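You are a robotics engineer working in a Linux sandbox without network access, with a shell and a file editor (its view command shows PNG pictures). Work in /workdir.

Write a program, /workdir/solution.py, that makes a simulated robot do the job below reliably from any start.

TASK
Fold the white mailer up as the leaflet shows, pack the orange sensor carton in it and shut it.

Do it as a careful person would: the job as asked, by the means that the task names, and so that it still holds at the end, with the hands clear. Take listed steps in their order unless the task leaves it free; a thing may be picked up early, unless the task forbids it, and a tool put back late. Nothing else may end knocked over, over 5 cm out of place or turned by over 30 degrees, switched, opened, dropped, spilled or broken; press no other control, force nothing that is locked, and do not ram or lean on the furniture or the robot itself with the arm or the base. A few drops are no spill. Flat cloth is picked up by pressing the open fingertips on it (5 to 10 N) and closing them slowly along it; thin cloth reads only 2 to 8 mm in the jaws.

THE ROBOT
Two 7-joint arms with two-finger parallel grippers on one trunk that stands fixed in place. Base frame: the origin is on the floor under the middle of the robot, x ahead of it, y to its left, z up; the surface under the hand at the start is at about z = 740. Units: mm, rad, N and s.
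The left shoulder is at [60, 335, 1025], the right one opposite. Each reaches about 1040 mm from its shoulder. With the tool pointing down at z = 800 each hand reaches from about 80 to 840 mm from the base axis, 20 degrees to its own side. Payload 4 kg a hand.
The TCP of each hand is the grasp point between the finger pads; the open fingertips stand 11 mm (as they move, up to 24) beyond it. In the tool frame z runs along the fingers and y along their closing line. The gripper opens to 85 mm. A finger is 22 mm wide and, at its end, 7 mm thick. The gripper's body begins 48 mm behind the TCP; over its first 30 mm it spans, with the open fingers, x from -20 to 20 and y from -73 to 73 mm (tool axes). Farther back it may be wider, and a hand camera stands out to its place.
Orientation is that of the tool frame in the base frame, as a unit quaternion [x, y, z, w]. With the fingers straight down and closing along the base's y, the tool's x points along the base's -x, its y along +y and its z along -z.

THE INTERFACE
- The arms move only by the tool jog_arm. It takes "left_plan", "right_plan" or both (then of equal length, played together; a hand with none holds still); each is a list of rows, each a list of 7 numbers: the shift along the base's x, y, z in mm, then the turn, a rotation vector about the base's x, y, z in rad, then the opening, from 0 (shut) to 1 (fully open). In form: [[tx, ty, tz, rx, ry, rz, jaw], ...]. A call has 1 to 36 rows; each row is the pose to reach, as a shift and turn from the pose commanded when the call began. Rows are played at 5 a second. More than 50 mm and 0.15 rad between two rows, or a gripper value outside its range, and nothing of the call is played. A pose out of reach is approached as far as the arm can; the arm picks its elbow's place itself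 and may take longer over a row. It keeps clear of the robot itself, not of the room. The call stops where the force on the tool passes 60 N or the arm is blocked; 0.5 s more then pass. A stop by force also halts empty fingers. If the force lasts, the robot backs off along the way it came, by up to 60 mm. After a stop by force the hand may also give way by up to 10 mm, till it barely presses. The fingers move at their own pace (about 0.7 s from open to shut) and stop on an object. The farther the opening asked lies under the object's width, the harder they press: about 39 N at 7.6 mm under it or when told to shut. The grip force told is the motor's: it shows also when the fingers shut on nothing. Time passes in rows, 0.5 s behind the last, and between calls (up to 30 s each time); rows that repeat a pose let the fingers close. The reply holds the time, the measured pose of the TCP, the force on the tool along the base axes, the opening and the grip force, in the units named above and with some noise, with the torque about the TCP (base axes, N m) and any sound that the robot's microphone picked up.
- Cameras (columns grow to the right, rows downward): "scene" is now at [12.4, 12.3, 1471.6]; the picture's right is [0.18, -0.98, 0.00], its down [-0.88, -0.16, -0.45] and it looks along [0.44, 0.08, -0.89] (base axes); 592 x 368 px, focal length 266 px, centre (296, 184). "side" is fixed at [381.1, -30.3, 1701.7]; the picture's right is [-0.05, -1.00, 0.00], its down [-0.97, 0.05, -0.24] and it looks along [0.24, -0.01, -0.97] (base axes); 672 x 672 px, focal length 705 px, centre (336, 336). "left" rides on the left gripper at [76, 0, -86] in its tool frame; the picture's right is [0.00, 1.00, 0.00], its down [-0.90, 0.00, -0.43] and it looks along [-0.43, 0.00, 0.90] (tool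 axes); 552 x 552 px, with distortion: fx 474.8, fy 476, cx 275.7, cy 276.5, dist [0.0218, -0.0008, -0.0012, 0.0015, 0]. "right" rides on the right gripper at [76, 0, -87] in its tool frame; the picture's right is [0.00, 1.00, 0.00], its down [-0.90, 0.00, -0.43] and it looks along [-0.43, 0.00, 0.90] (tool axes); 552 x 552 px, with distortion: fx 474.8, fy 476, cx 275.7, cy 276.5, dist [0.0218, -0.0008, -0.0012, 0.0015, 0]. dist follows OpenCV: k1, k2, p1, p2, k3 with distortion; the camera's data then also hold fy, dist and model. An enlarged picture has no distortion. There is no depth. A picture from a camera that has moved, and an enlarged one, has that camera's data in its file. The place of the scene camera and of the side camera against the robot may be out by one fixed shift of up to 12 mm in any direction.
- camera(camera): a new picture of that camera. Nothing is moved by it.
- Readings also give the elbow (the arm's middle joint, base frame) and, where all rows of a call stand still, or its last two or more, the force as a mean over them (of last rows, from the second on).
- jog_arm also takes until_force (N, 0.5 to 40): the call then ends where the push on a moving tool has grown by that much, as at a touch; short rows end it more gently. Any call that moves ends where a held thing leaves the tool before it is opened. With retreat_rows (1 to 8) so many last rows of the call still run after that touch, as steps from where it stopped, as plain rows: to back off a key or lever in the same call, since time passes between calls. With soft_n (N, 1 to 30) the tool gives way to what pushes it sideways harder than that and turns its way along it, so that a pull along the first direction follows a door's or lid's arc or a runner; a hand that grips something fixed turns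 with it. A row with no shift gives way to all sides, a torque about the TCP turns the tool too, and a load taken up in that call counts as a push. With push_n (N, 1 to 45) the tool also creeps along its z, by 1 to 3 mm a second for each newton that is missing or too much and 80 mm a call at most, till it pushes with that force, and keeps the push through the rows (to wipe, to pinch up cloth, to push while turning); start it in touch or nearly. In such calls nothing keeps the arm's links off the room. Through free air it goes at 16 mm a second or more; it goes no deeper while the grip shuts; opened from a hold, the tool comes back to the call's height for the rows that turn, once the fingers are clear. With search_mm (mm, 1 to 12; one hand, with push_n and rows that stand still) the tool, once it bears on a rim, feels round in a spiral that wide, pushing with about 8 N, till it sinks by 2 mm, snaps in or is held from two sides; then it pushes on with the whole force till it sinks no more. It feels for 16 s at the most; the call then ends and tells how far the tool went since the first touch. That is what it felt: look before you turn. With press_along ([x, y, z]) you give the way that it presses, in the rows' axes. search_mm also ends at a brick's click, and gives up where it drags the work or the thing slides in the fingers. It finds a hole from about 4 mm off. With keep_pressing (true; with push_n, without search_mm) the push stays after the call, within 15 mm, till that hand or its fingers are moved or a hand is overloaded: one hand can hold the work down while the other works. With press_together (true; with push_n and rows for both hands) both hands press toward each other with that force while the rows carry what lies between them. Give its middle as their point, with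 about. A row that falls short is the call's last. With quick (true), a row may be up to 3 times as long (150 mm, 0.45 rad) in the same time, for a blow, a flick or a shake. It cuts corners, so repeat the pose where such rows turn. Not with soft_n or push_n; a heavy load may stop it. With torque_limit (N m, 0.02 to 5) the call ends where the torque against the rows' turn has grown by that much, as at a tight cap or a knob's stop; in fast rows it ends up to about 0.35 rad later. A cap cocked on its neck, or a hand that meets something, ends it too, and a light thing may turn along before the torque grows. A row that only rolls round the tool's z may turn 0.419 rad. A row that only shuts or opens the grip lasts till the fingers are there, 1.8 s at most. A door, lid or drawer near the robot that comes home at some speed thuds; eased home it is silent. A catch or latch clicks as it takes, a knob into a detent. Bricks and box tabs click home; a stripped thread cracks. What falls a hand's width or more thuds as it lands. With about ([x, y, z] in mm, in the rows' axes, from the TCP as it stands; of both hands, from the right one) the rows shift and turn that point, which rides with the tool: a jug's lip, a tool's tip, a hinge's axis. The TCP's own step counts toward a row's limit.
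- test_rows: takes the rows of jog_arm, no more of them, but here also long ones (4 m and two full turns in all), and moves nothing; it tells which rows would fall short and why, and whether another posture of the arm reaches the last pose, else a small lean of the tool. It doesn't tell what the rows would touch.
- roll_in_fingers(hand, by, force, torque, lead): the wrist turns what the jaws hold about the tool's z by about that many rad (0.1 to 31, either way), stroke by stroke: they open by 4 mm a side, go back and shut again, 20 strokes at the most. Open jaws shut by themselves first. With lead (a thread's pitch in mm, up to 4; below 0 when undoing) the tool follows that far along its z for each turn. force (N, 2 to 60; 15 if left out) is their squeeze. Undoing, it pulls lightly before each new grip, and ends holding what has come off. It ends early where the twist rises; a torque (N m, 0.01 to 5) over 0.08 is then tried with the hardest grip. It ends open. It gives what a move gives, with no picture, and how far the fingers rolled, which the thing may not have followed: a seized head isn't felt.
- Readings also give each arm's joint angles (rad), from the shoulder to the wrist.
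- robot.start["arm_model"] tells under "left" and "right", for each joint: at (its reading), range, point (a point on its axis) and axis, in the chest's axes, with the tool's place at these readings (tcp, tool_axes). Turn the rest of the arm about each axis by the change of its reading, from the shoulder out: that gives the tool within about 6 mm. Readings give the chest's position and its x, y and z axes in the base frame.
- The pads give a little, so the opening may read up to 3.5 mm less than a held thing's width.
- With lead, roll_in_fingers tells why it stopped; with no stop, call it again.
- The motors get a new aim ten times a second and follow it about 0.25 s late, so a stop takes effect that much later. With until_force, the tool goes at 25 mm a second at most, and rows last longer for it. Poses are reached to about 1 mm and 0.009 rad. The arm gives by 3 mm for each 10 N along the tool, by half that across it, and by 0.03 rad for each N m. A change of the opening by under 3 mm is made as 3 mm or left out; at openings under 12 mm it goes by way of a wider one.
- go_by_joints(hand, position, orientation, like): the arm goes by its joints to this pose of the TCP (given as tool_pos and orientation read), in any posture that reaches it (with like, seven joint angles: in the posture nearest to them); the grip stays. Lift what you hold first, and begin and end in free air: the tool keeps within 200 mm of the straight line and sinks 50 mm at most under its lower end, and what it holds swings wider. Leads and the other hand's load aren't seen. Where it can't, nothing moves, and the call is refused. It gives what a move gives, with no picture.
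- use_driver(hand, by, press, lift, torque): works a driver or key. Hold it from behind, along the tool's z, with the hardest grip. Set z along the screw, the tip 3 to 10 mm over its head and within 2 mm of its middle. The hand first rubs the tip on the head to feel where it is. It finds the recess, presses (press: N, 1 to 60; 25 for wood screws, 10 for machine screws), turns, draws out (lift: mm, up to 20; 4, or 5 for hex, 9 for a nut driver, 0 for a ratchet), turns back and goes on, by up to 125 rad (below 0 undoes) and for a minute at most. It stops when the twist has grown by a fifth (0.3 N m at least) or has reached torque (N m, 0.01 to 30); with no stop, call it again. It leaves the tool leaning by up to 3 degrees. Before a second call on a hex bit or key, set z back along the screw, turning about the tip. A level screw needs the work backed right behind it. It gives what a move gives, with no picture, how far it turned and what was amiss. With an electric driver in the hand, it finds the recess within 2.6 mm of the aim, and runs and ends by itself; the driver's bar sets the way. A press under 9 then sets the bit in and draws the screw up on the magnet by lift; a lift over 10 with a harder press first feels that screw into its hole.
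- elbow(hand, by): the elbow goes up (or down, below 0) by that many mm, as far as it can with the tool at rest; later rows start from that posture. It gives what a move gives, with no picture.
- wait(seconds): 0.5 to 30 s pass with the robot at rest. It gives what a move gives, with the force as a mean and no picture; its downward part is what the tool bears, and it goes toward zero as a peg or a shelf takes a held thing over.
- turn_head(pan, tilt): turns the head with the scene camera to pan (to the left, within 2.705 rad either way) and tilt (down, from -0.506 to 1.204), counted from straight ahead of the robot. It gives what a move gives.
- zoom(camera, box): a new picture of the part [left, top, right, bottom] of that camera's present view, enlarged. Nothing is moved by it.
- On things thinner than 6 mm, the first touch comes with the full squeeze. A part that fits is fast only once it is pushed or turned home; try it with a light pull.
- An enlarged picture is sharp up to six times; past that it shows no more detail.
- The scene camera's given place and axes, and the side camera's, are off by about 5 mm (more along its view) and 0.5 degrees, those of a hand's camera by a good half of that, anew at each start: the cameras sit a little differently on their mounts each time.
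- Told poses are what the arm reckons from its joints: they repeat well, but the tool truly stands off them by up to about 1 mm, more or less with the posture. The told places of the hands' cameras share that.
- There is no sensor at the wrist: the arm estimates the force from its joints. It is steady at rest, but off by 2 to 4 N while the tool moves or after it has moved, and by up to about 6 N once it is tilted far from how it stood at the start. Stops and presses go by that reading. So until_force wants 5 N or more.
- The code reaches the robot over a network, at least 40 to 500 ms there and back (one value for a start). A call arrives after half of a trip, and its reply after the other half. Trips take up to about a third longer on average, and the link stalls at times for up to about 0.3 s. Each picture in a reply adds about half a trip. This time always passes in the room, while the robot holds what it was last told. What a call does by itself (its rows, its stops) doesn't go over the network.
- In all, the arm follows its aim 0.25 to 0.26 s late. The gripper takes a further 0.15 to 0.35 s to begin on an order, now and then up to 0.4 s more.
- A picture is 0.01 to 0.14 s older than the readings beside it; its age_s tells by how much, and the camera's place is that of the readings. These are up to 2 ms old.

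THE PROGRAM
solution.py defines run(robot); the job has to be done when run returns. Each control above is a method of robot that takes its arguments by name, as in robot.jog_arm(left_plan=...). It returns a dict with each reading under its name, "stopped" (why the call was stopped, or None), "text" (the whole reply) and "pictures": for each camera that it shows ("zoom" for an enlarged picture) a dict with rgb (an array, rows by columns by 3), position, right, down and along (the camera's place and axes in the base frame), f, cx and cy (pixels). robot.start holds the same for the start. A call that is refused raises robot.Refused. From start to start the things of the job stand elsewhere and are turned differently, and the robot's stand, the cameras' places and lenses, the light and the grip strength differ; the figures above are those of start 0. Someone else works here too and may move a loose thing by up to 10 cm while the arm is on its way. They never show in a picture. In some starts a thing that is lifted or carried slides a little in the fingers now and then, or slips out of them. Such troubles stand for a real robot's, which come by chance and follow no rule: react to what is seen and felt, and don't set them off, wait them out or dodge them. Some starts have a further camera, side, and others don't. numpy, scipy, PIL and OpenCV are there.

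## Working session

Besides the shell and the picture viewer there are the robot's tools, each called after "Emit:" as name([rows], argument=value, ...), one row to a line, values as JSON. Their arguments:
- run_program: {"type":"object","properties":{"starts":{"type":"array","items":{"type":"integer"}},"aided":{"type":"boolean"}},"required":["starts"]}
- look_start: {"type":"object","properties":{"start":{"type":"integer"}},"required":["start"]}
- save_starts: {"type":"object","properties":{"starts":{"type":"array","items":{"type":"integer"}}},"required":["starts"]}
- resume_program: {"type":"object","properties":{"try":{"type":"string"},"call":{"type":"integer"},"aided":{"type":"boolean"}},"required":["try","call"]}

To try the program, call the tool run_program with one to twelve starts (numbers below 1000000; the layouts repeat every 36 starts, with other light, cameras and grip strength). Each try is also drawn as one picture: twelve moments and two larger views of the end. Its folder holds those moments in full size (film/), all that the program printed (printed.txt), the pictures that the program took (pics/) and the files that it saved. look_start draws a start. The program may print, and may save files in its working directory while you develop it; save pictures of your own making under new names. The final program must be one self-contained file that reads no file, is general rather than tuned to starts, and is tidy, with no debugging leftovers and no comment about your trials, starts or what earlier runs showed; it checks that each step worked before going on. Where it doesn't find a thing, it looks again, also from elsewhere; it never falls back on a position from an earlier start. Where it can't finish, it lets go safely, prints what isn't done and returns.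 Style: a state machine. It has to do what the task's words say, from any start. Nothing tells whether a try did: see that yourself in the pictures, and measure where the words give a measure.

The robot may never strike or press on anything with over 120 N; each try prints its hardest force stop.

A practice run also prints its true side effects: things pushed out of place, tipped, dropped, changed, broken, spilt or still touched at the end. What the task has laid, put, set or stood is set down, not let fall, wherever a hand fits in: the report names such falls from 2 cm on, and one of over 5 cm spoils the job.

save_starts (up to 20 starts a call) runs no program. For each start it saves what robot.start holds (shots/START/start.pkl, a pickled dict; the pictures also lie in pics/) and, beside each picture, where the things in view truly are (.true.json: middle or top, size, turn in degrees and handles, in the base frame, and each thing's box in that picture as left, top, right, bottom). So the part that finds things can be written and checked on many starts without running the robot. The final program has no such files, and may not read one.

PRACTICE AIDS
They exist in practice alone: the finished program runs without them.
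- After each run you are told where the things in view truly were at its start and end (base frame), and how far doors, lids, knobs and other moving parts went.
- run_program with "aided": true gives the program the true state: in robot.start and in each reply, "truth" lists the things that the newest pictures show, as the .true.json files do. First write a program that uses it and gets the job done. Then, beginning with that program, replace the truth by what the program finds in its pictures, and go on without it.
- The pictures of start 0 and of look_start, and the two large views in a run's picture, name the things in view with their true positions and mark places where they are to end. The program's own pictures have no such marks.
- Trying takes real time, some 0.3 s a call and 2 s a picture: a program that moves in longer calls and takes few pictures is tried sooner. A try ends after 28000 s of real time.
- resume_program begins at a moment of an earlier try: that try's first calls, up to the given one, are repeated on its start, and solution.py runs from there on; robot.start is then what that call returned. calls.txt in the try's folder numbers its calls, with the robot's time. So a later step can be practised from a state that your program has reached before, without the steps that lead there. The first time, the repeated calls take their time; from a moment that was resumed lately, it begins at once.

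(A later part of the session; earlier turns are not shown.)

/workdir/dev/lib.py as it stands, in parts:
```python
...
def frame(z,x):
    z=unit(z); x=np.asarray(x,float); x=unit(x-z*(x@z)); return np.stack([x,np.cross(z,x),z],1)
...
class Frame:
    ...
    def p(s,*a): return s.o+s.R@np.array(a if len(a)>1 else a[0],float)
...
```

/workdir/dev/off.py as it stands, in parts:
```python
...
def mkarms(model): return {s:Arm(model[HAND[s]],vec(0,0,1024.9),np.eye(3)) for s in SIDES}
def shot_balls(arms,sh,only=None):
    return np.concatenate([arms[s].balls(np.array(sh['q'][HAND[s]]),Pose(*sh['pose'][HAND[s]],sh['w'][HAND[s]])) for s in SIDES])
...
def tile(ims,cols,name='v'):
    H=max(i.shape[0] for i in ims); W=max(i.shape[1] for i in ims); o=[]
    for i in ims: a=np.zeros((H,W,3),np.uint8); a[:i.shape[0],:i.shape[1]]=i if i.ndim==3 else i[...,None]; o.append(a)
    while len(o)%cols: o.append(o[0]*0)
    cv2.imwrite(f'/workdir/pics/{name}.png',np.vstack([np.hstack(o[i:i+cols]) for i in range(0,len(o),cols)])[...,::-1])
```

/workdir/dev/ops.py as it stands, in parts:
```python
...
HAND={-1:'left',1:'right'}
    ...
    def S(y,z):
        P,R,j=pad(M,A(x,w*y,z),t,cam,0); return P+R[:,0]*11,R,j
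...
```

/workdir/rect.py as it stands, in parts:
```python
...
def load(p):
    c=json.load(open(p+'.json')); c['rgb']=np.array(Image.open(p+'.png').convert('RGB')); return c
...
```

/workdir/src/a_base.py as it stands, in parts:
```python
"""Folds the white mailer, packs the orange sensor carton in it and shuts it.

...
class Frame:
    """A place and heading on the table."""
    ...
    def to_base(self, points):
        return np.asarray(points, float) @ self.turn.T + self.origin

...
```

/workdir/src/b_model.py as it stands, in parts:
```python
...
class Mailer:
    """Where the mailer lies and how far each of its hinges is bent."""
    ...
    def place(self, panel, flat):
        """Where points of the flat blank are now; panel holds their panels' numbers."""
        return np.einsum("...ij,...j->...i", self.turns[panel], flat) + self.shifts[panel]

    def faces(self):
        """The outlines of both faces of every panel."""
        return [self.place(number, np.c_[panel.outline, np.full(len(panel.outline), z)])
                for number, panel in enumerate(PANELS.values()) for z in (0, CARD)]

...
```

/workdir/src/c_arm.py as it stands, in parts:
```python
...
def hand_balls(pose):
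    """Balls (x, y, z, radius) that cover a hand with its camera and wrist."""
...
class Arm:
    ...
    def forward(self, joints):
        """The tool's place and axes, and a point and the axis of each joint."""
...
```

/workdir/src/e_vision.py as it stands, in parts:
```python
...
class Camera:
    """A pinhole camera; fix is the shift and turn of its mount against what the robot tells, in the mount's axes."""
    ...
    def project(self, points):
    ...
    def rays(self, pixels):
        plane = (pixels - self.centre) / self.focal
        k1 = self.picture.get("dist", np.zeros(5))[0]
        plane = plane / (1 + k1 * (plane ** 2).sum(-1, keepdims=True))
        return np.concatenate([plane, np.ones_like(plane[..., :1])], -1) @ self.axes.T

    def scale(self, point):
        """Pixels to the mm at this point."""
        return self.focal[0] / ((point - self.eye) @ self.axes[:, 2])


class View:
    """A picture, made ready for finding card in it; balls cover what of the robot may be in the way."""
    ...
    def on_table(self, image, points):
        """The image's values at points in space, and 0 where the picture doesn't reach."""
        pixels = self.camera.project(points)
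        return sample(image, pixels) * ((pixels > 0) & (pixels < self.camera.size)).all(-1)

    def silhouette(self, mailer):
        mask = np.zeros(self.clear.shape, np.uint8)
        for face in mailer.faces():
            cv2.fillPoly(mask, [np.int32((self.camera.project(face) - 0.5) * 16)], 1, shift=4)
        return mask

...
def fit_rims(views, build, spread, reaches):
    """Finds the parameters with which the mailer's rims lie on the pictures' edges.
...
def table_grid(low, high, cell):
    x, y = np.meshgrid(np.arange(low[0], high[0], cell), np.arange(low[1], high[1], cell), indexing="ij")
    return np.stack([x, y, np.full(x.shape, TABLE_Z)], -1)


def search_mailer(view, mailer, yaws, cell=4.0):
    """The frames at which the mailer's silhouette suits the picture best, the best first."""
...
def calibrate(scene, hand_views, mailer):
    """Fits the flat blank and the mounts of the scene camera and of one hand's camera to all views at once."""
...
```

```bash
cd /workdir; cat >> src/e_vision.py <<'E'
Carton = namedtuple("Carton", "frame size")


def carton_faces(camera, carton, lift):
    """The pixel outlines of the carton's silhouette and top."""
    corners = vec(*[(x, y, z) for z in (0, 1) for x in (-0.5, 0.5) for y in (-0.5, 0.5)]) * carton.size + EZ * lift
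    pixels = np.int32((camera.project(carton.frame.to_base(corners)) - 0.5) * 16)
    return cv2.convexHull(pixels), cv2.convexHull(pixels[4:])


def orangeness(view):
    redness = np.log(view.rgb[..., 0] / view.rgb[..., 1]) - np.log(view.wood_colour[0] / view.wood_colour[1])
    return np.clip((view.warmth - 0.2) * 4, 0, 1) * np.clip((redness - 0.12) * 6, 0, 1) * view.clear


def spot_carton(view, near):
    """Roughly where the orange patch is that looks most like a part of the carton, or None."""
    count, _, stats, middles = cv2.connectedComponentsWithStats(np.uint8(orangeness(view) > 0.5))
    best = (0, None)
    for area, pixel in zip(stats[1:count, cv2.CC_STAT_AREA], middles[1:]):
        ray = view.camera.rays(pixel + 0.5)
        point = view.camera.eye + ray * (TABLE_Z + CARTON[2] / 2 - view.camera.eye[2]) / ray[2]
        area = area / view.camera.scale(point) ** 2
        merit = min(area, 900) / (100 + np.linalg.norm(point - near))
        if 200 < area < 9000 and merit > best[0]:
            best = (merit, point)
    return best[1]


def fit_carton(view, mailer, near):
    """The carton's pose near this point, lying flat or on its long side, and how well it fits (at best 1)."""
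    camera, orange = view.camera, orangeness(view)
    white = np.maximum(view.cardness, 0)
    behind = cv2.dilate(view.silhouette(mailer), np.ones((5, 5), np.uint8))
    on_side = np.float32((2 * orange - 1) * view.clear)
    on_top = np.float32(on_side + white * np.where(behind, 1.1, 1.8) * (1 - orange))
    middle = np.int32(camera.size // 2)

    def match(size, place, yaw, reach):
        carton = Carton(Frame(*place[:2], yaw), size)
        anchor = camera.project(carton.frame.to_base(EZ * size[2] / 2))
        shift = middle - np.int32(anchor)
        whole, top = (cv2.fillConvexPoly(np.zeros_like(on_top), face + shift * 16, 1, shift=4)
                      for face in carton_faces(camera, carton, 0))
        x, y, w, h = cv2.boundingRect(np.uint8(whole))
        kernel_anchor = (int(middle[0] - x), int(middle[1] - y))
        score = sum(cv2.filter2D(evidence, -1, pattern[y:y + h, x:x + w], anchor=kernel_anchor,
                                 borderType=cv2.BORDER_CONSTANT)
                    for evidence, pattern in ((on_top, top), (on_side, whole - top)))
        window = cv2.circle(np.zeros(score.shape, np.uint8), np.int32(anchor), int(reach * camera.scale(place)), 1, -1)
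        _, peak, _, pixel = cv2.minMaxLoc(score, window)
        ray = camera.rays(anchor + pixel - np.int32(anchor))
        point = camera.eye + ray * (TABLE_Z + size[2] / 2 - camera.eye[2]) / ray[2]
        return peak, size, point, yaw, peak / whole.sum()

    best = max((match(size, near, yaw, 65) for size in (CARTON, CARTON[[0, 2, 1]])
                for yaw in rad(np.arange(0, 180, 10))), key=lambda entry: entry[0])
    for step in (4, 2, 1, 0.5):
        best = max((match(size, best[2], best[3] + rad(step * k), 8) for k in (-1, 0, 1)
                    for size in ((CARTON, CARTON[[0, 2, 1]]) if step > 2 else (best[1],))), key=lambda entry: entry[0])
    return Carton(Frame(*best[2][:2], best[3]), best[1]), best[4]


class Table:
    """Distances over the table's plane: to its edge, to anything that lies on it, and to anything tall."""

    CELL, LOW, HIGH = 4.0, vec(0, -700), vec(1100, 700)

    def __init__(self, view, mailer, carton):
        grid = table_grid(self.LOW, self.HIGH, self.CELL)
        known = view.silhouette(mailer)
        cv2.fillConvexPoly(known, carton_faces(view.camera, carton, 0)[0], 1, shift=4)
        known = cv2.dilate(known, np.ones((7, 7), np.uint8)) | (view.clear == 0)
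        known = view.on_table(np.float32(known), grid) > 0
        red, green = (np.log(view.rgb[..., i] / view.wood_colour[i]) for i in (0, 1))
        woody = (view.warmth > -0.17) & (view.light > 0.45) & (np.abs(red - green + 0.03) < 0.14)
        wood = self.opened((view.on_table(np.float32(woody), grid) > 0.5) & ~known, 20)
        cord = view.on_table(np.float32((view.warmth < -0.6) | (red - green < -0.35)), grid) > 0.2
        _, labels = cv2.connectedComponents(np.uint8(wood | known))
        wood &= labels == labels[self.cells(mailer.frame.origin)]
        top = cv2.fillConvexPoly(np.zeros(wood.shape, np.uint8), cv2.convexHull(cv2.findNonZero(np.uint8(wood))), 1)
        self.inside = self.distance(top == 0) - self.distance(top > 0)
        other = (view.on_table(np.float32(~woody), grid) > 0.5) & ~known & (self.inside > 10)
        tall = self.opened(other, 28)
        foot = np.int32((view.camera.eye[:2] - self.LOW) / self.CELL)[::-1]
        for factor in 1 + 0.02 * 2.0 ** np.arange(5):
            stretch = cv2.getRotationMatrix2D(foot.astype(float), 0, factor)
            tall |= cv2.warpAffine(np.uint8(tall), stretch, tall.shape[::-1]) > 0
        self.from_tall = self.distance(tall)
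        self.from_things = self.distance(tall | (other & cord))

    def opened(self, mask, width):
        return cv2.morphologyEx(np.uint8(mask), cv2.MORPH_OPEN, np.ones((int(width / self.CELL),) * 2, np.uint8)) > 0

    def distance(self, mask):
        return np.minimum(cv2.distanceTransform(np.uint8(~mask), cv2.DIST_L2, 5) * self.CELL, 500)

    def cells(self, points):
        cell = np.clip(np.round((points[..., :2] - self.LOW) / self.CELL), 0, (self.HIGH - self.LOW) // self.CELL - 1)
        return cell[..., 0].astype(int), cell[..., 1].astype(int)


E
cat >> dev/off.py <<'E'
import json
def truth(s):
    T=json.load(open(glob.glob(f'/workdir/shots/{s}/pics/*scene.true.json')[0])); T=T if isinstance(T,list) else T['things']; return {t['name']:t for t in T}
def start_view(s):
    st=pickle.load(open(f'/workdir/shots/{s}/start.pkl','rb')); arms=mkarms(st['arm_model'])
    balls=np.concatenate([arms[k].balls(np.array(st[HAND[k]+'_joint angles']),Pose(np.array(st[HAND[k]+'_tool_pos']),Rotation.from_quat(st[HAND[k]+'_orientation']).as_matrix(),85)) for k in SIDES])
    return st,View(Camera(st['pictures']['scene']),balls)
def mapim(view,t,things=(),k=1):
    g=table_grid(t.LOW,t.HIGH,t.CELL); im=np.stack([view.on_table(view.rgb[...,i].copy(),g) for i in range(3)],-1).clip(0,255).astype(np.uint8)
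    im[np.abs(t.inside)<5]=(0,255,0); im[t.from_things==0]=(255,0,255); im[t.from_tall==0]=(160,0,0)
    for polys,col in things:
        for f in polys: cv2.polylines(im,[np.int32(((f[:,:2]-t.LOW)/t.CELL)[:,::-1]*16)],True,col,1,cv2.LINE_AA,4)
    return np.ascontiguousarray(im[250:25:-1,310:40:-1])
E
cat > t1.py <<'E'
exec(open('dev/off.py').read())
ims=[]
for s in (4,14,20,24,25,33):
    d=pickle.load(open(f'data/survey_{s}.pkl','rb')); S=d['shots']; arms=mkarms(d['model']); 
    V=lambda i,f=np.zeros(6):View(Camera(S[i]['pic'],f),shot_balls(arms,S[i]))
    sc,fr=search_mailer(V(1),Mailer(Frame(500,0,0)),rad(np.arange(0,360,5))); m=Mailer(fr)
    H=[]
    for i in (4,5,6):
        pose=Pose(*S[i]['pose']['right'],85); H.append(View(Camera(S[i]['pic'],mount=pose.axes),hand_balls(pose)[[7,8,9,12,13,14]]))
    fix,m,share=calibrate(V(2),H,m); t0=time.time()
    v=V(1,fix); p=spot_carton(v,m.frame.origin); c,q=fit_carton(V(3,fix),m,p); c1,q1=fit_carton(v,m,p); T=S[3]['T']['orange sensor carton']
    print(s,'%.2f'%share,p[:2],c.frame.place[:2],'%.1f'%deg(c.frame.yaw),c.size,'%.2f'%q,'| map',c1.frame.place[:2],'%.1f %.2f'%(deg(c1.frame.yaw),q1),'true',T['centre'],T['yaw']%180,'%.1fs'%(time.time()-t0))
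    t=Table(v,m,c); ims.append(cv2.resize(mapim(v,t),None,fx=2,fy=2))
tile(ims,3)
E
python t1.py
```

```text
4 0.98 [649.36 135.89] [678.78 131.9 ] 160.5 [100.  42.  28.] 0.80 | map [678.41 131.98] 162.5 0.63 true [677.0, 131.0, 754.0] 160.0 1.9s
14 0.98 [412.56  81.62] [450.18 100.92] 27.5 [100.  42.  28.] 0.81 | map [450.95 101.36] 27.5 0.64 true [450.0, 100.0, 754.0] 28.0 1.8s
20 0.99 [525.7   60.37] [574.16  75.27] 18.0 [100.  42.  28.] 0.79 | map [575.58  73.86] 16.0 0.58 true [577.0, 75.0, 754.0] 18.0 1.8s
24 0.99 [448.43 217.59] [444.62 228.39] 163.0 [100.  42.  28.] 0.75 | map [444.4  229.49] 163.0 0.56 true [444.0, 228.0, 754.0] 163.0 1.7s
25 0.98 [512.97 148.39] [518.27 165.21] 124.0 [100.  42.  28.] 0.76 | map [517.48 165.16] 123.0 0.61 true [518.0, 163.0, 754.0] 124.0 1.8s
33 0.98 [503.87 131.44] [534.09 153.82] 41.5 [100.  42.  28.] 0.80 | map [533.73 152.53] 41.0 0.60 true [536.0, 152.0, 754.0] 41.0 1.9s
```

View /workdir/pics/v.png

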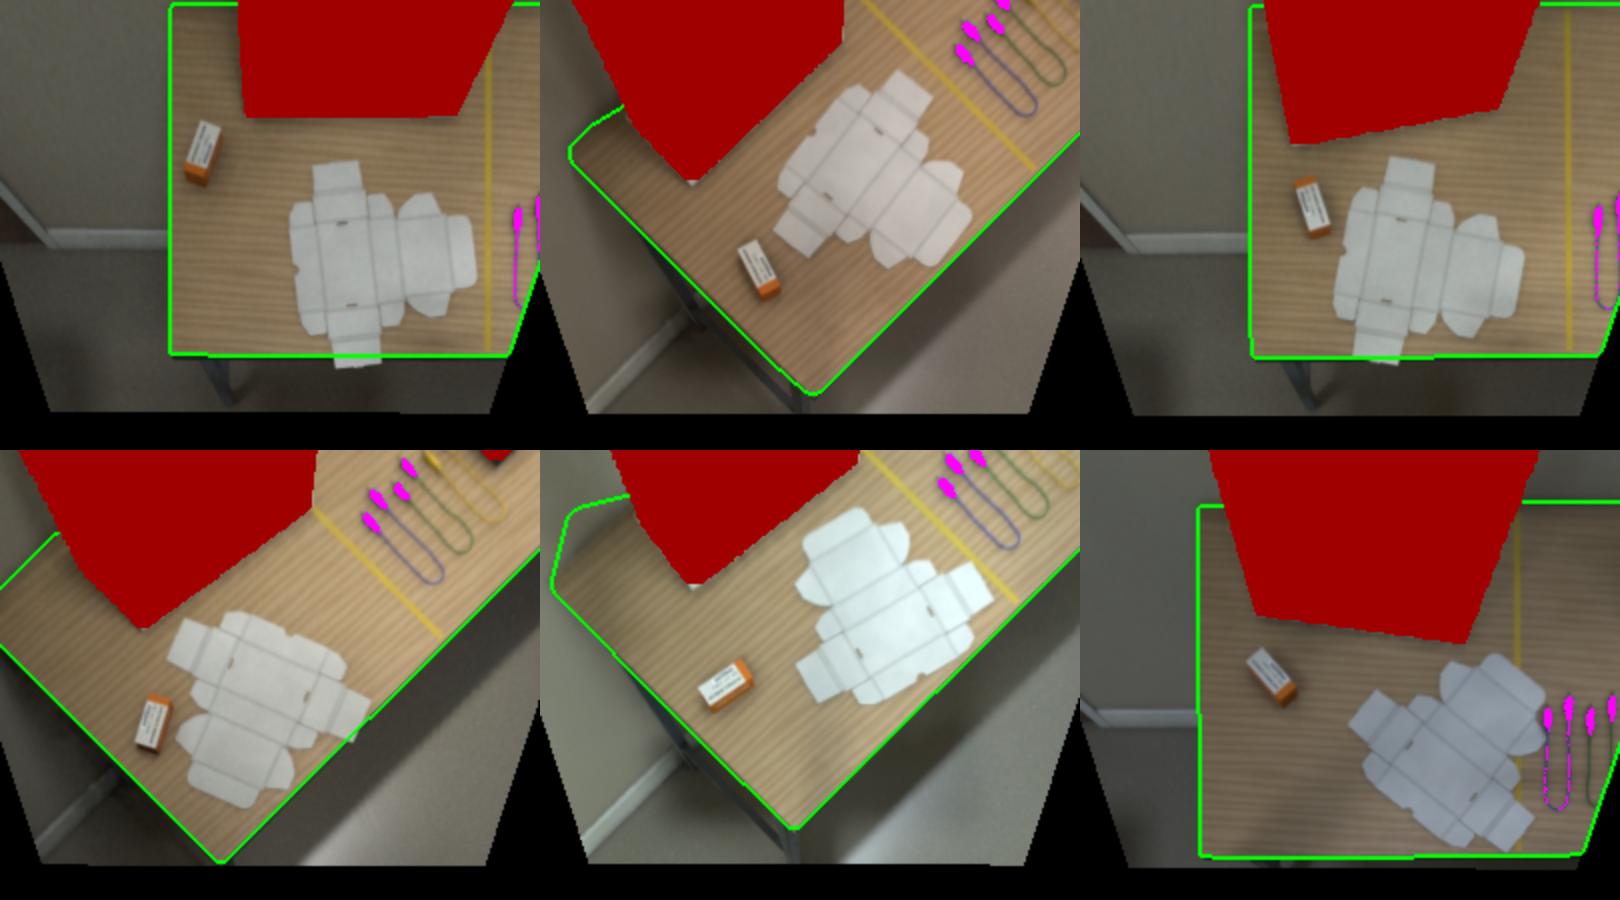

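```bash
cd /workdir; python - <<'E'
s=open('src/e_vision.py').read()
a=s.index("        cord = view.on_table("); b=s.index("        _, labels =")
s=s[:a]+"        cord = cv2.morphologyEx(view.warmth, cv2.MORPH_BLACKHAT, np.ones((9, 9), np.uint8)) > 0.15\n"+s[b:]
a=s.index("        other = (view.on_table"); b=s.index("        foot = np.int32")
s=s[:a]+"""        free = ~known & (self.inside > 10)
        other = free & (view.on_table(np.float32(~woody), grid) > 0.5)
        tall = other & (self.distance(self.opened(other, 28)) < 24)
"""+s[b:]
s=s.replace("self.distance(tall | (other & cord))","self.distance(tall | (free & (view.on_table(np.float32(cord), grid) > 0.3)))")
open('src/e_vision.py','w').write(s)
E
cat > t3.py <<'E'
exec(open('dev/off.py').read())
ims=[]; out={}
for s in range(36):
    st,v=start_view(s); T=truth(s); m=T['white mailer']; c=T['orange sensor carton']
    m=Mailer(Frame(*m['centre'][:2],rad(m['yaw']))); C=Carton(Frame(*c['centre'][:2],rad(c['yaw'])),CARTON)
    # align camera on the true blank
    told=v.camera
    try: fix,_,sh=fit_rims([v],lambda p:(m,[Camera(told.picture,p)]),np.r_[[10]*3,[.01]*3],(24,16,12,8,5,4))
    except Setback: fix=np.zeros(6)
    v.camera=Camera(told.picture,fix); v.clear=cv2.erode(v.clear,np.ones((3,3)))
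    t=Table(v,m,C); out[s]=(m.frame.place,C.frame.place,{k:x for k,x in t.__dict__.items()})
    im=mapim(v,t,[(Mailer(Frame(430,0,rad(-90))).faces()[::2],(0,255,255))]); cv2.putText(im,str(s),(3,215),0,.6,(255,255,0),2); ims.append(im)
tile(ims,6); pickle.dump(out,open('data/maps.pkl','wb'))
E
python t3.py
```

```text
(no output)
```

View /workdir/pics/v.png

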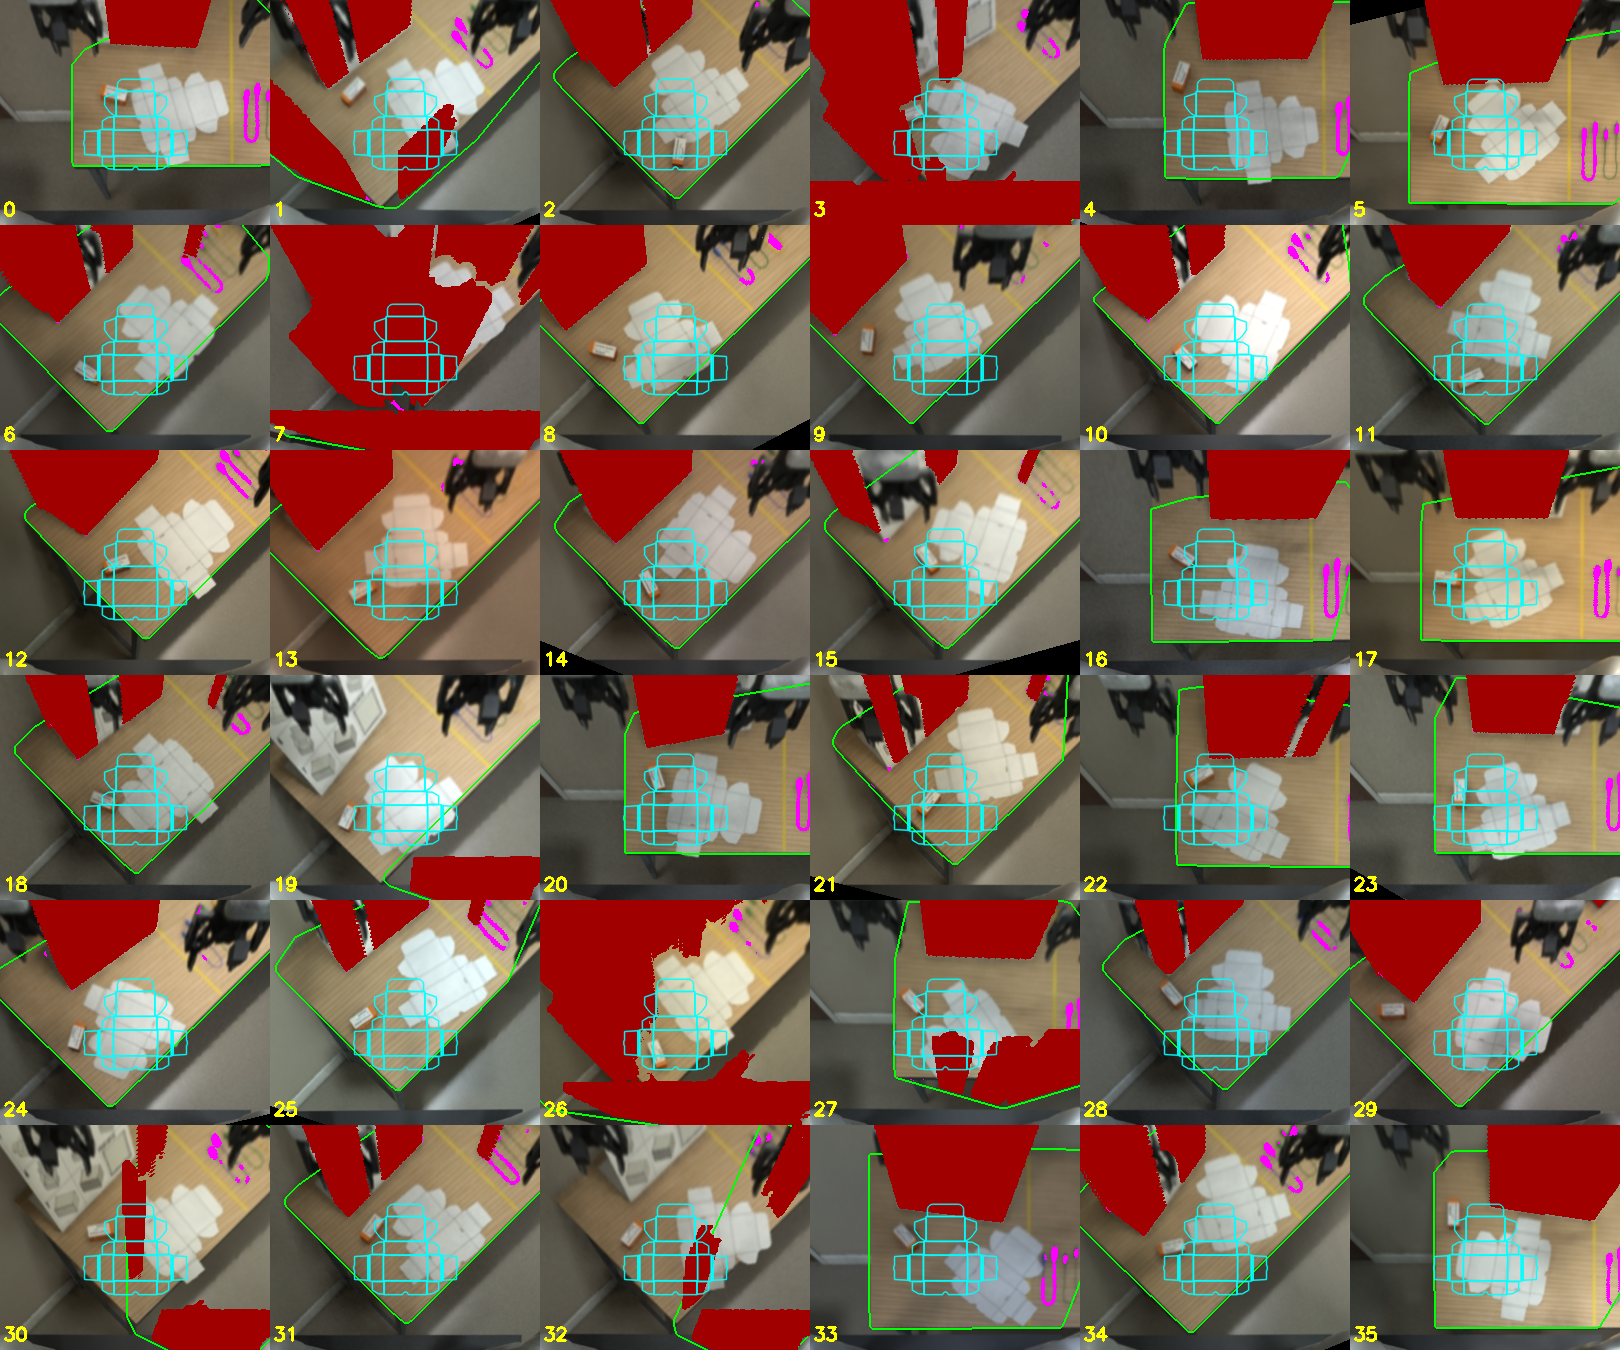

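```bash
cd /workdir
cat runs/*/printed.txt | grep -E "NOTE|STOP" | sed 's/[0-9.]\+/N/g' | cut -c1-260 | sort | uniq -c | sort -rn | head -20; sed -n 1,12p runs/049_start0/calls.txt | cut -c1-300; ls runs/049_start0 runs/050_start4
cat > t1.py <<'E'
exec(open('dev/off.py').read())
for s in (4,14,20,24,25,33):
    d=pickle.load(open(f'data/survey_{s}.pkl','rb')); S=d['shots']; arms=mkarms(d['model'])
    print(s,[tuple(sh['T']['white mailer']['centre'][:2]+sh['T']['orange sensor carton']['centre'][:2]) for sh in (S[0],S[-1])])
    for i in (0,5,7):
        q=np.array(S[i]['q']['right']); print('   ',S[i]['pose']['right'][0].round(),q,arms[1].forward(q)[2][3].round(), np.array(S[i]['q']['left']) if i==0 else '')
E
python t1.py
```

```text
     55   NOTE ['stops so far: N, the hardest at N N']
      4   NOTE ['heard: click']
      2   STOP stopped in row N (left hand): the force on the tool passed its limit at N N (the reading
      1   STOP stopped in row N (right hand): the held thing left the tool; the commanded 
      1   STOP stopped in row N (right hand): the force on the tool changed by as much as was asked; the commanded pose now lies on the row's line, as far along as the tool got
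      1   STOP stopped in row N (left hand): the force on the tool passed its limit at N N (the readings
      1   STOP stopped in row N (left hand): the force on the tool changed by as much as was asked; the commanded pose now lies on the row's line, as far along as the tool got
      1   NOTE ['right hand out of reach, approached as far as the arm can: row N (row N: joint N, N at its end (N is at the shoulder); short by N mm and N rad)']
      1   NOTE ['left hand out of reach, approached as far as the arm can: row N (row N: joint N at its end (N is at the shoulder); short by N mm and N rad)']
1 1.1 s wait
2 5.0 s jog_arm
3 8.7 s jog_arm
4 12.1 s jog_arm
5 14.0 s jog_arm
6 15.4 s jog_arm
7 16.6 s wait
8 21.4 s jog_arm
9 23.1 s jog_arm
10 24.8 s jog_arm
11 26.0 s jog_arm
12 27.0 s jog_arm
runs/049_start0:
calls.txt
film
film.png
pics
printed.txt
solution.py

runs/050_start4:
calls.txt
film
film.png
pics
printed.txt
solution.py
survey.pkl
4 [(471.0, -152.0, 677.0, 131.0), (471.0, -152.0, 677.0, 131.0)]
    [ 340. -370. 1040.] [ 0.46 -0.07  0.57  1.94  0.04  1.26  0.11] [  41. -346. 1445.] [-0.18 -0.04 -0.03  1.92 -0.    1.26  0.15]
    [ 538. -207.  945.] [ 0.43  0.53  0.29  1.49 -0.17  1.15 -0.11] [ 258. -245. 1387.] 
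    [ 339. -370. 1040.] [ 0.12 -0.05  0.26  1.93  0.01  1.26  0.13] [  41. -338. 1445.] 
14 [(671.0, -85.0, 450.0, 100.0), (671.0, -85.0, 450.0, 100.0)]
    [ 340. -370. 1040.] [-0.84 -0.03 -0.66  1.9  -0.02  1.26  0.18] [  44. -322. 1445.] [-0.3  -0.04 -0.15  1.92 -0.01  1.26  0.16]
    [ 697. -128.  946.] [ 0.17  1.06 -0.58  0.53  0.49  1.63 -0.46] [ 421. -274. 1234.] 
    [ 339. -371. 1040.] [-0.85 -0.04 -0.66  1.91 -0.03  1.25  0.19] [  42. -320. 1445.] 
20 [(480.0, -85.0, 577.0, 75.0), (480.0, -85.0, 577.0, 75.0)]
    [ 340. -370. 1040.] [-0.33 -0.03 -0.17  1.91 -0.01  1.26  0.16] [  44. -330. 1445.] [-0.26 -0.04 -0.1   1.92 -0.01  1.26  0.15]
    [ 530. -139.  945.] [ 0.06  0.62 -0.55  1.42  0.33  1.2  -0.65] [ 303. -322. 1369.] 
    [ 340. -370. 1040.] [-0.74 -0.04 -0.56  1.91 -0.02  1.26  0.18] [  42. -323. 1445.] 
24 [(539.0, 4.0, 444.0, 228.0), (539.0, 4.0, 444.0, 228.0)]
    [ 340. -370. 1040.] [-0.31 -0.04 -0.16  1.92 -0.    1.26  0.15] [  43. -330. 1445.] [-0.32 -0.04 -0.17  1.92 -0.01  1.26  0.15]
    [549.  27. 945.] [ 0.41  0.85 -0.52  0.98  0.38  1.4  -0.84] [ 350. -210. 1306.] 
    [ 340. -370. 1041.] [-0.66 -0.03 -0.49  1.91 -0.02  1.26  0.18] [  44. -325. 1445.] 
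25 [(635.0, -168.0, 518.0, 163.0), (635.0, -168.0, 518.0, 163.0)]
    [ 340. -370. 1040.] [-1.07 -0.03 -0.88  1.9  -0.03  1.26  0.2 ] [  45. -318. 1445.] [-0.15 -0.04 -0.    1.92 -0.    1.26  0.15]
    [ 700. -140.  945.] [ 0.15  1.06 -0.62  0.54  0.53  1.63 -0.45] [ 422. -282. 1234.] 
    [ 340. -370. 1040.] [-0.89 -0.04 -0.71  1.9  -0.02  1.26  0.19] [  43. -320. 1445.] 
33 [(359.0, -180.0, 536.0, 152.0), (359.0, -180.0, 536.0, 152.0)]
    [ 340. -370. 1039.] [ 0.58 -0.08  0.68  1.94  0.05  1.26  0.09] [  40. -351. 1445.] [-0.01 -0.04  0.13  1.92  0.01  1.26  0.14]
    [ 462. -214.  945.] [ 0.55  0.37  0.37  1.76 -0.16  1.04 -0.11] [ 196. -254. 1416.] 
    [ 339. -370. 1040.] [ 0.19 -0.05  0.33  1.93  0.01  1.26  0.14] [  41. -339. 1445.] 
```

```bash
cd /workdir; python - <<'E'
import pickle
s=pickle.load(open('shots/3/start.pkl','rb')); print({k:(v if k not in('pictures','arm_model','text') else type(v)) for k,v in s.items()})
E
grep -h -i "heard" runs/*/printed.txt | sort | uniq -c; grep -h "STOP" runs/*/printed.txt | sort | uniq | head; tail -60 runs/049_start0/printed.txt | cut -c1-200
```

```text
{'stopped': None, 'text': <class 'str'>, 'clock': 0.0, 'left_tool_pos': [445.4, 114.3, 1071.8], 'left_orientation': [0.0, 1.0, 0.0, 0.0], 'left_ft_force': [0.0, 0.0, 0.0], 'left_ft_torque': [0.0, 0.0, 0.0], 'left_gripper_width': 85.2, 'left_grip_force': 0.0, 'left_joint angles': [0.154, 0.363, -0.525, 1.381, 0.18, 1.447, 2.47], 'left_elbow': [205.1, 314.1, 1418.9], 'right_tool_pos': [486.5, -242.8, 1052.6], 'right_orientation': [0.0, 1.0, 0.0, 0.0], 'right_ft_force': [0.0, 0.0, 0.0], 'right_ft_torque': [0.0, 0.0, 0.0], 'right_gripper_width': 85.2, 'right_grip_force': 0.1, 'right_joint angles': [-0.374, 0.435, -0.88, 1.447, 0.335, 1.415, 2.63], 'right_elbow': [217.9, -399.8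, 1407.9], 'chest position': [-0.0, -0.1, 1024.7], 'chest axes': [[1.0, 0.0, 0.0], [0.0, 1.0, 0.0], [0.0, 0.0, 1.0]], 'head pan, tilt': [0.014, 0.972], 'pictures': <class 'dict'>, 'arm_model': <class 'dict'>}
      4   NOTE ['heard: click']
  STOP stopped in row 10 (left hand): the force on the tool passed its limit at 68 N (the reading
  STOP stopped in row 12 (right hand): the force on the tool changed by as much as was asked; the commanded pose now lies on the row's line, as far along as the tool got
  STOP stopped in row 13 (left hand): the force on the tool changed by as much as was asked; the commanded pose now lies on the row's line, as far along as the tool got
  STOP stopped in row 13 (left hand): the force on the tool passed its limit at 61 N (the reading
  STOP stopped in row 6 (right hand): the held thing left the tool; the commanded 
  STOP stopped in row 9 (left hand): the force on the tool passed its limit at 60 N (the readings
864 bear L(-2 1 20|67.3) R(-2 -1 1|62.1) bw=90 fw=90 liw=88 llw=104 low=90 lwt=91 riw=86 rlw=103 row=90 rwt=94 tf=52 @457,-80,741 -93 t0
865 (3, 55) L(-2 2 24|67.6) R(1 -1 2|62.1) bw=90 fw=90 liw=88 llw=104 low=90 lwt=91 lid=4 riw=86 rlw=103 row=90 rwt=94 tf=53 @457,-80,741 -93 t0
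866 (6, 70) L(-2 2 24|67.6) R(1 0 3|62.1) bw=90 fw=90 liw=88 llw=104 low=90 lwt=91 lid=7 riw=86 rlw=103 row=90 rwt=94 tf=64 @457,-80,741 -93 t0
868 (12, 85) L(-2 2 24|67.6) R(1 -2 6|62.1) bw=91 fw=90 liw=88 llw=103 low=90 lwt=91 lid=12 riw=86 rlw=103 row=90 rwt=94 tf=79 @457,-80,741 -93 t0
869 (25, 98) L(-2 2 24|67.6) R(-0 -2 6|62.3) bw=91 fw=90 liw=88 llw=103 low=90 lwt=91 lid=26 riw=86 rlw=103 row=90 rwt=94 tf=93 @457,-80,741 -93 t0
871 (40, 112) L(-2 2 24|67.6) R(-3 -2 7|62.9) bw=91 fw=90 liw=88 llw=103 low=90 lwt=91 lid=42 riw=86 rlw=103 row=90 rwt=94 tf=107 @457,-80,741 -93 t0
872 (50, 122) L(-2 2 24|67.6) R(-4 -3 6|62.9) bw=90 fw=90 liw=88 llw=103 low=90 lwt=91 lid=54 riw=86 rlw=103 row=90 rwt=94 tf=114 @457,-80,741 -93 t0
873 (58, 126) L(-1 2 24|67.6) R(-5 -2 4|62.9) bw=89 fw=90 liw=88 llw=103 low=90 lwt=91 lid=64 riw=86 rlw=103 row=90 rwt=94 tf=116 @458,-80,741 -92 t0
874 (65, 124) L(-1 2 24|67.6) R(-5 -0 8|63.2) bw=89 fw=90 liw=88 llw=103 low=90 lwt=91 lid=69 riw=86 rlw=103 row=90 rwt=94 tf=113 @458,-80,741 -92 t0
875 (-40, 68, 62) L(-1 2 24|67.6) R(0 -0 4|63.2) bw=90 fw=90 liw=88 llw=103 low=90 lwt=91 lid=68 riw=86 rlw=103 row=90 rwt=94 tf=112 @458,-80,741 -92 t0
877 (-46, 65, 65) L(-1 2 24|67.6) R(1 -1 10|65.2) bw=91 fw=90 liw=88 llw=103 low=90 lwt=91 lid=67 riw=86 rlw=103 row=90 rwt=93 tf=106 @458,-80,741 -92 t0
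878 (-54, 61, 70) L(-1 2 24|67.6) R(3 -1 6|71.3) bw=91 fw=90 liw=88 llw=103 low=90 lwt=91 lid=76 riw=86 rlw=103 row=90 rwt=93 tf=101 @458,-80,741 -92 t0
879 (-56, 56, 70) L(-1 2 24|67.6) R(4 -1 8|71.3) bw=91 fw=90 liw=88 llw=103 low=90 lwt=91 lid=83 riw=86 rlw=103 row=90 rwt=93 tf=96 @458,-80,741 -92 t0
880 (-56, 53, 70) L(-1 2 24|67.6) R(2 -0 7|71.3) bw=91 fw=89 liw=88 llw=103 low=90 lwt=91 lid=91 riw=86 rlw=103 row=90 rwt=93 tf=89 @458,-80,741 -92 t0
888 off L(-1 2 24|67.6) R(0 -1 -1|70.5) bw=91 fw=89 liw=88 llw=103 low=90 lwt=91 lid=91 riw=86 rlw=103 row=90 rwt=93 tf=89 @458,-80,741 -93 t0
890 free L(-1 2 24|67.6) R(1 -1 0|70.5) bw=91 fw=89 liw=88 llw=103 low=90 lwt=91 lid=91 riw=86 rlw=103 row=90 rwt=93 tf=89 @458,-80,741 -93 t0
  (left the tool) 2 5
903 end L(0 1 -1|30.4) R(-1 0 0|30.4) liw=88 llw=103 low=90 lwt=91 lid=91 riw=86 rlw=103 row=90 rwt=93 tf=89 @458,-80,741 -93 t0
924 later L(0 2 -1|30.4) R(-1 0 0|30.4) liw=88 llw=103 low=90 lwt=91 lid=91 riw=86 rlw=103 row=90 rwt=93 tf=89 @458,-80,741 -93 t0
```

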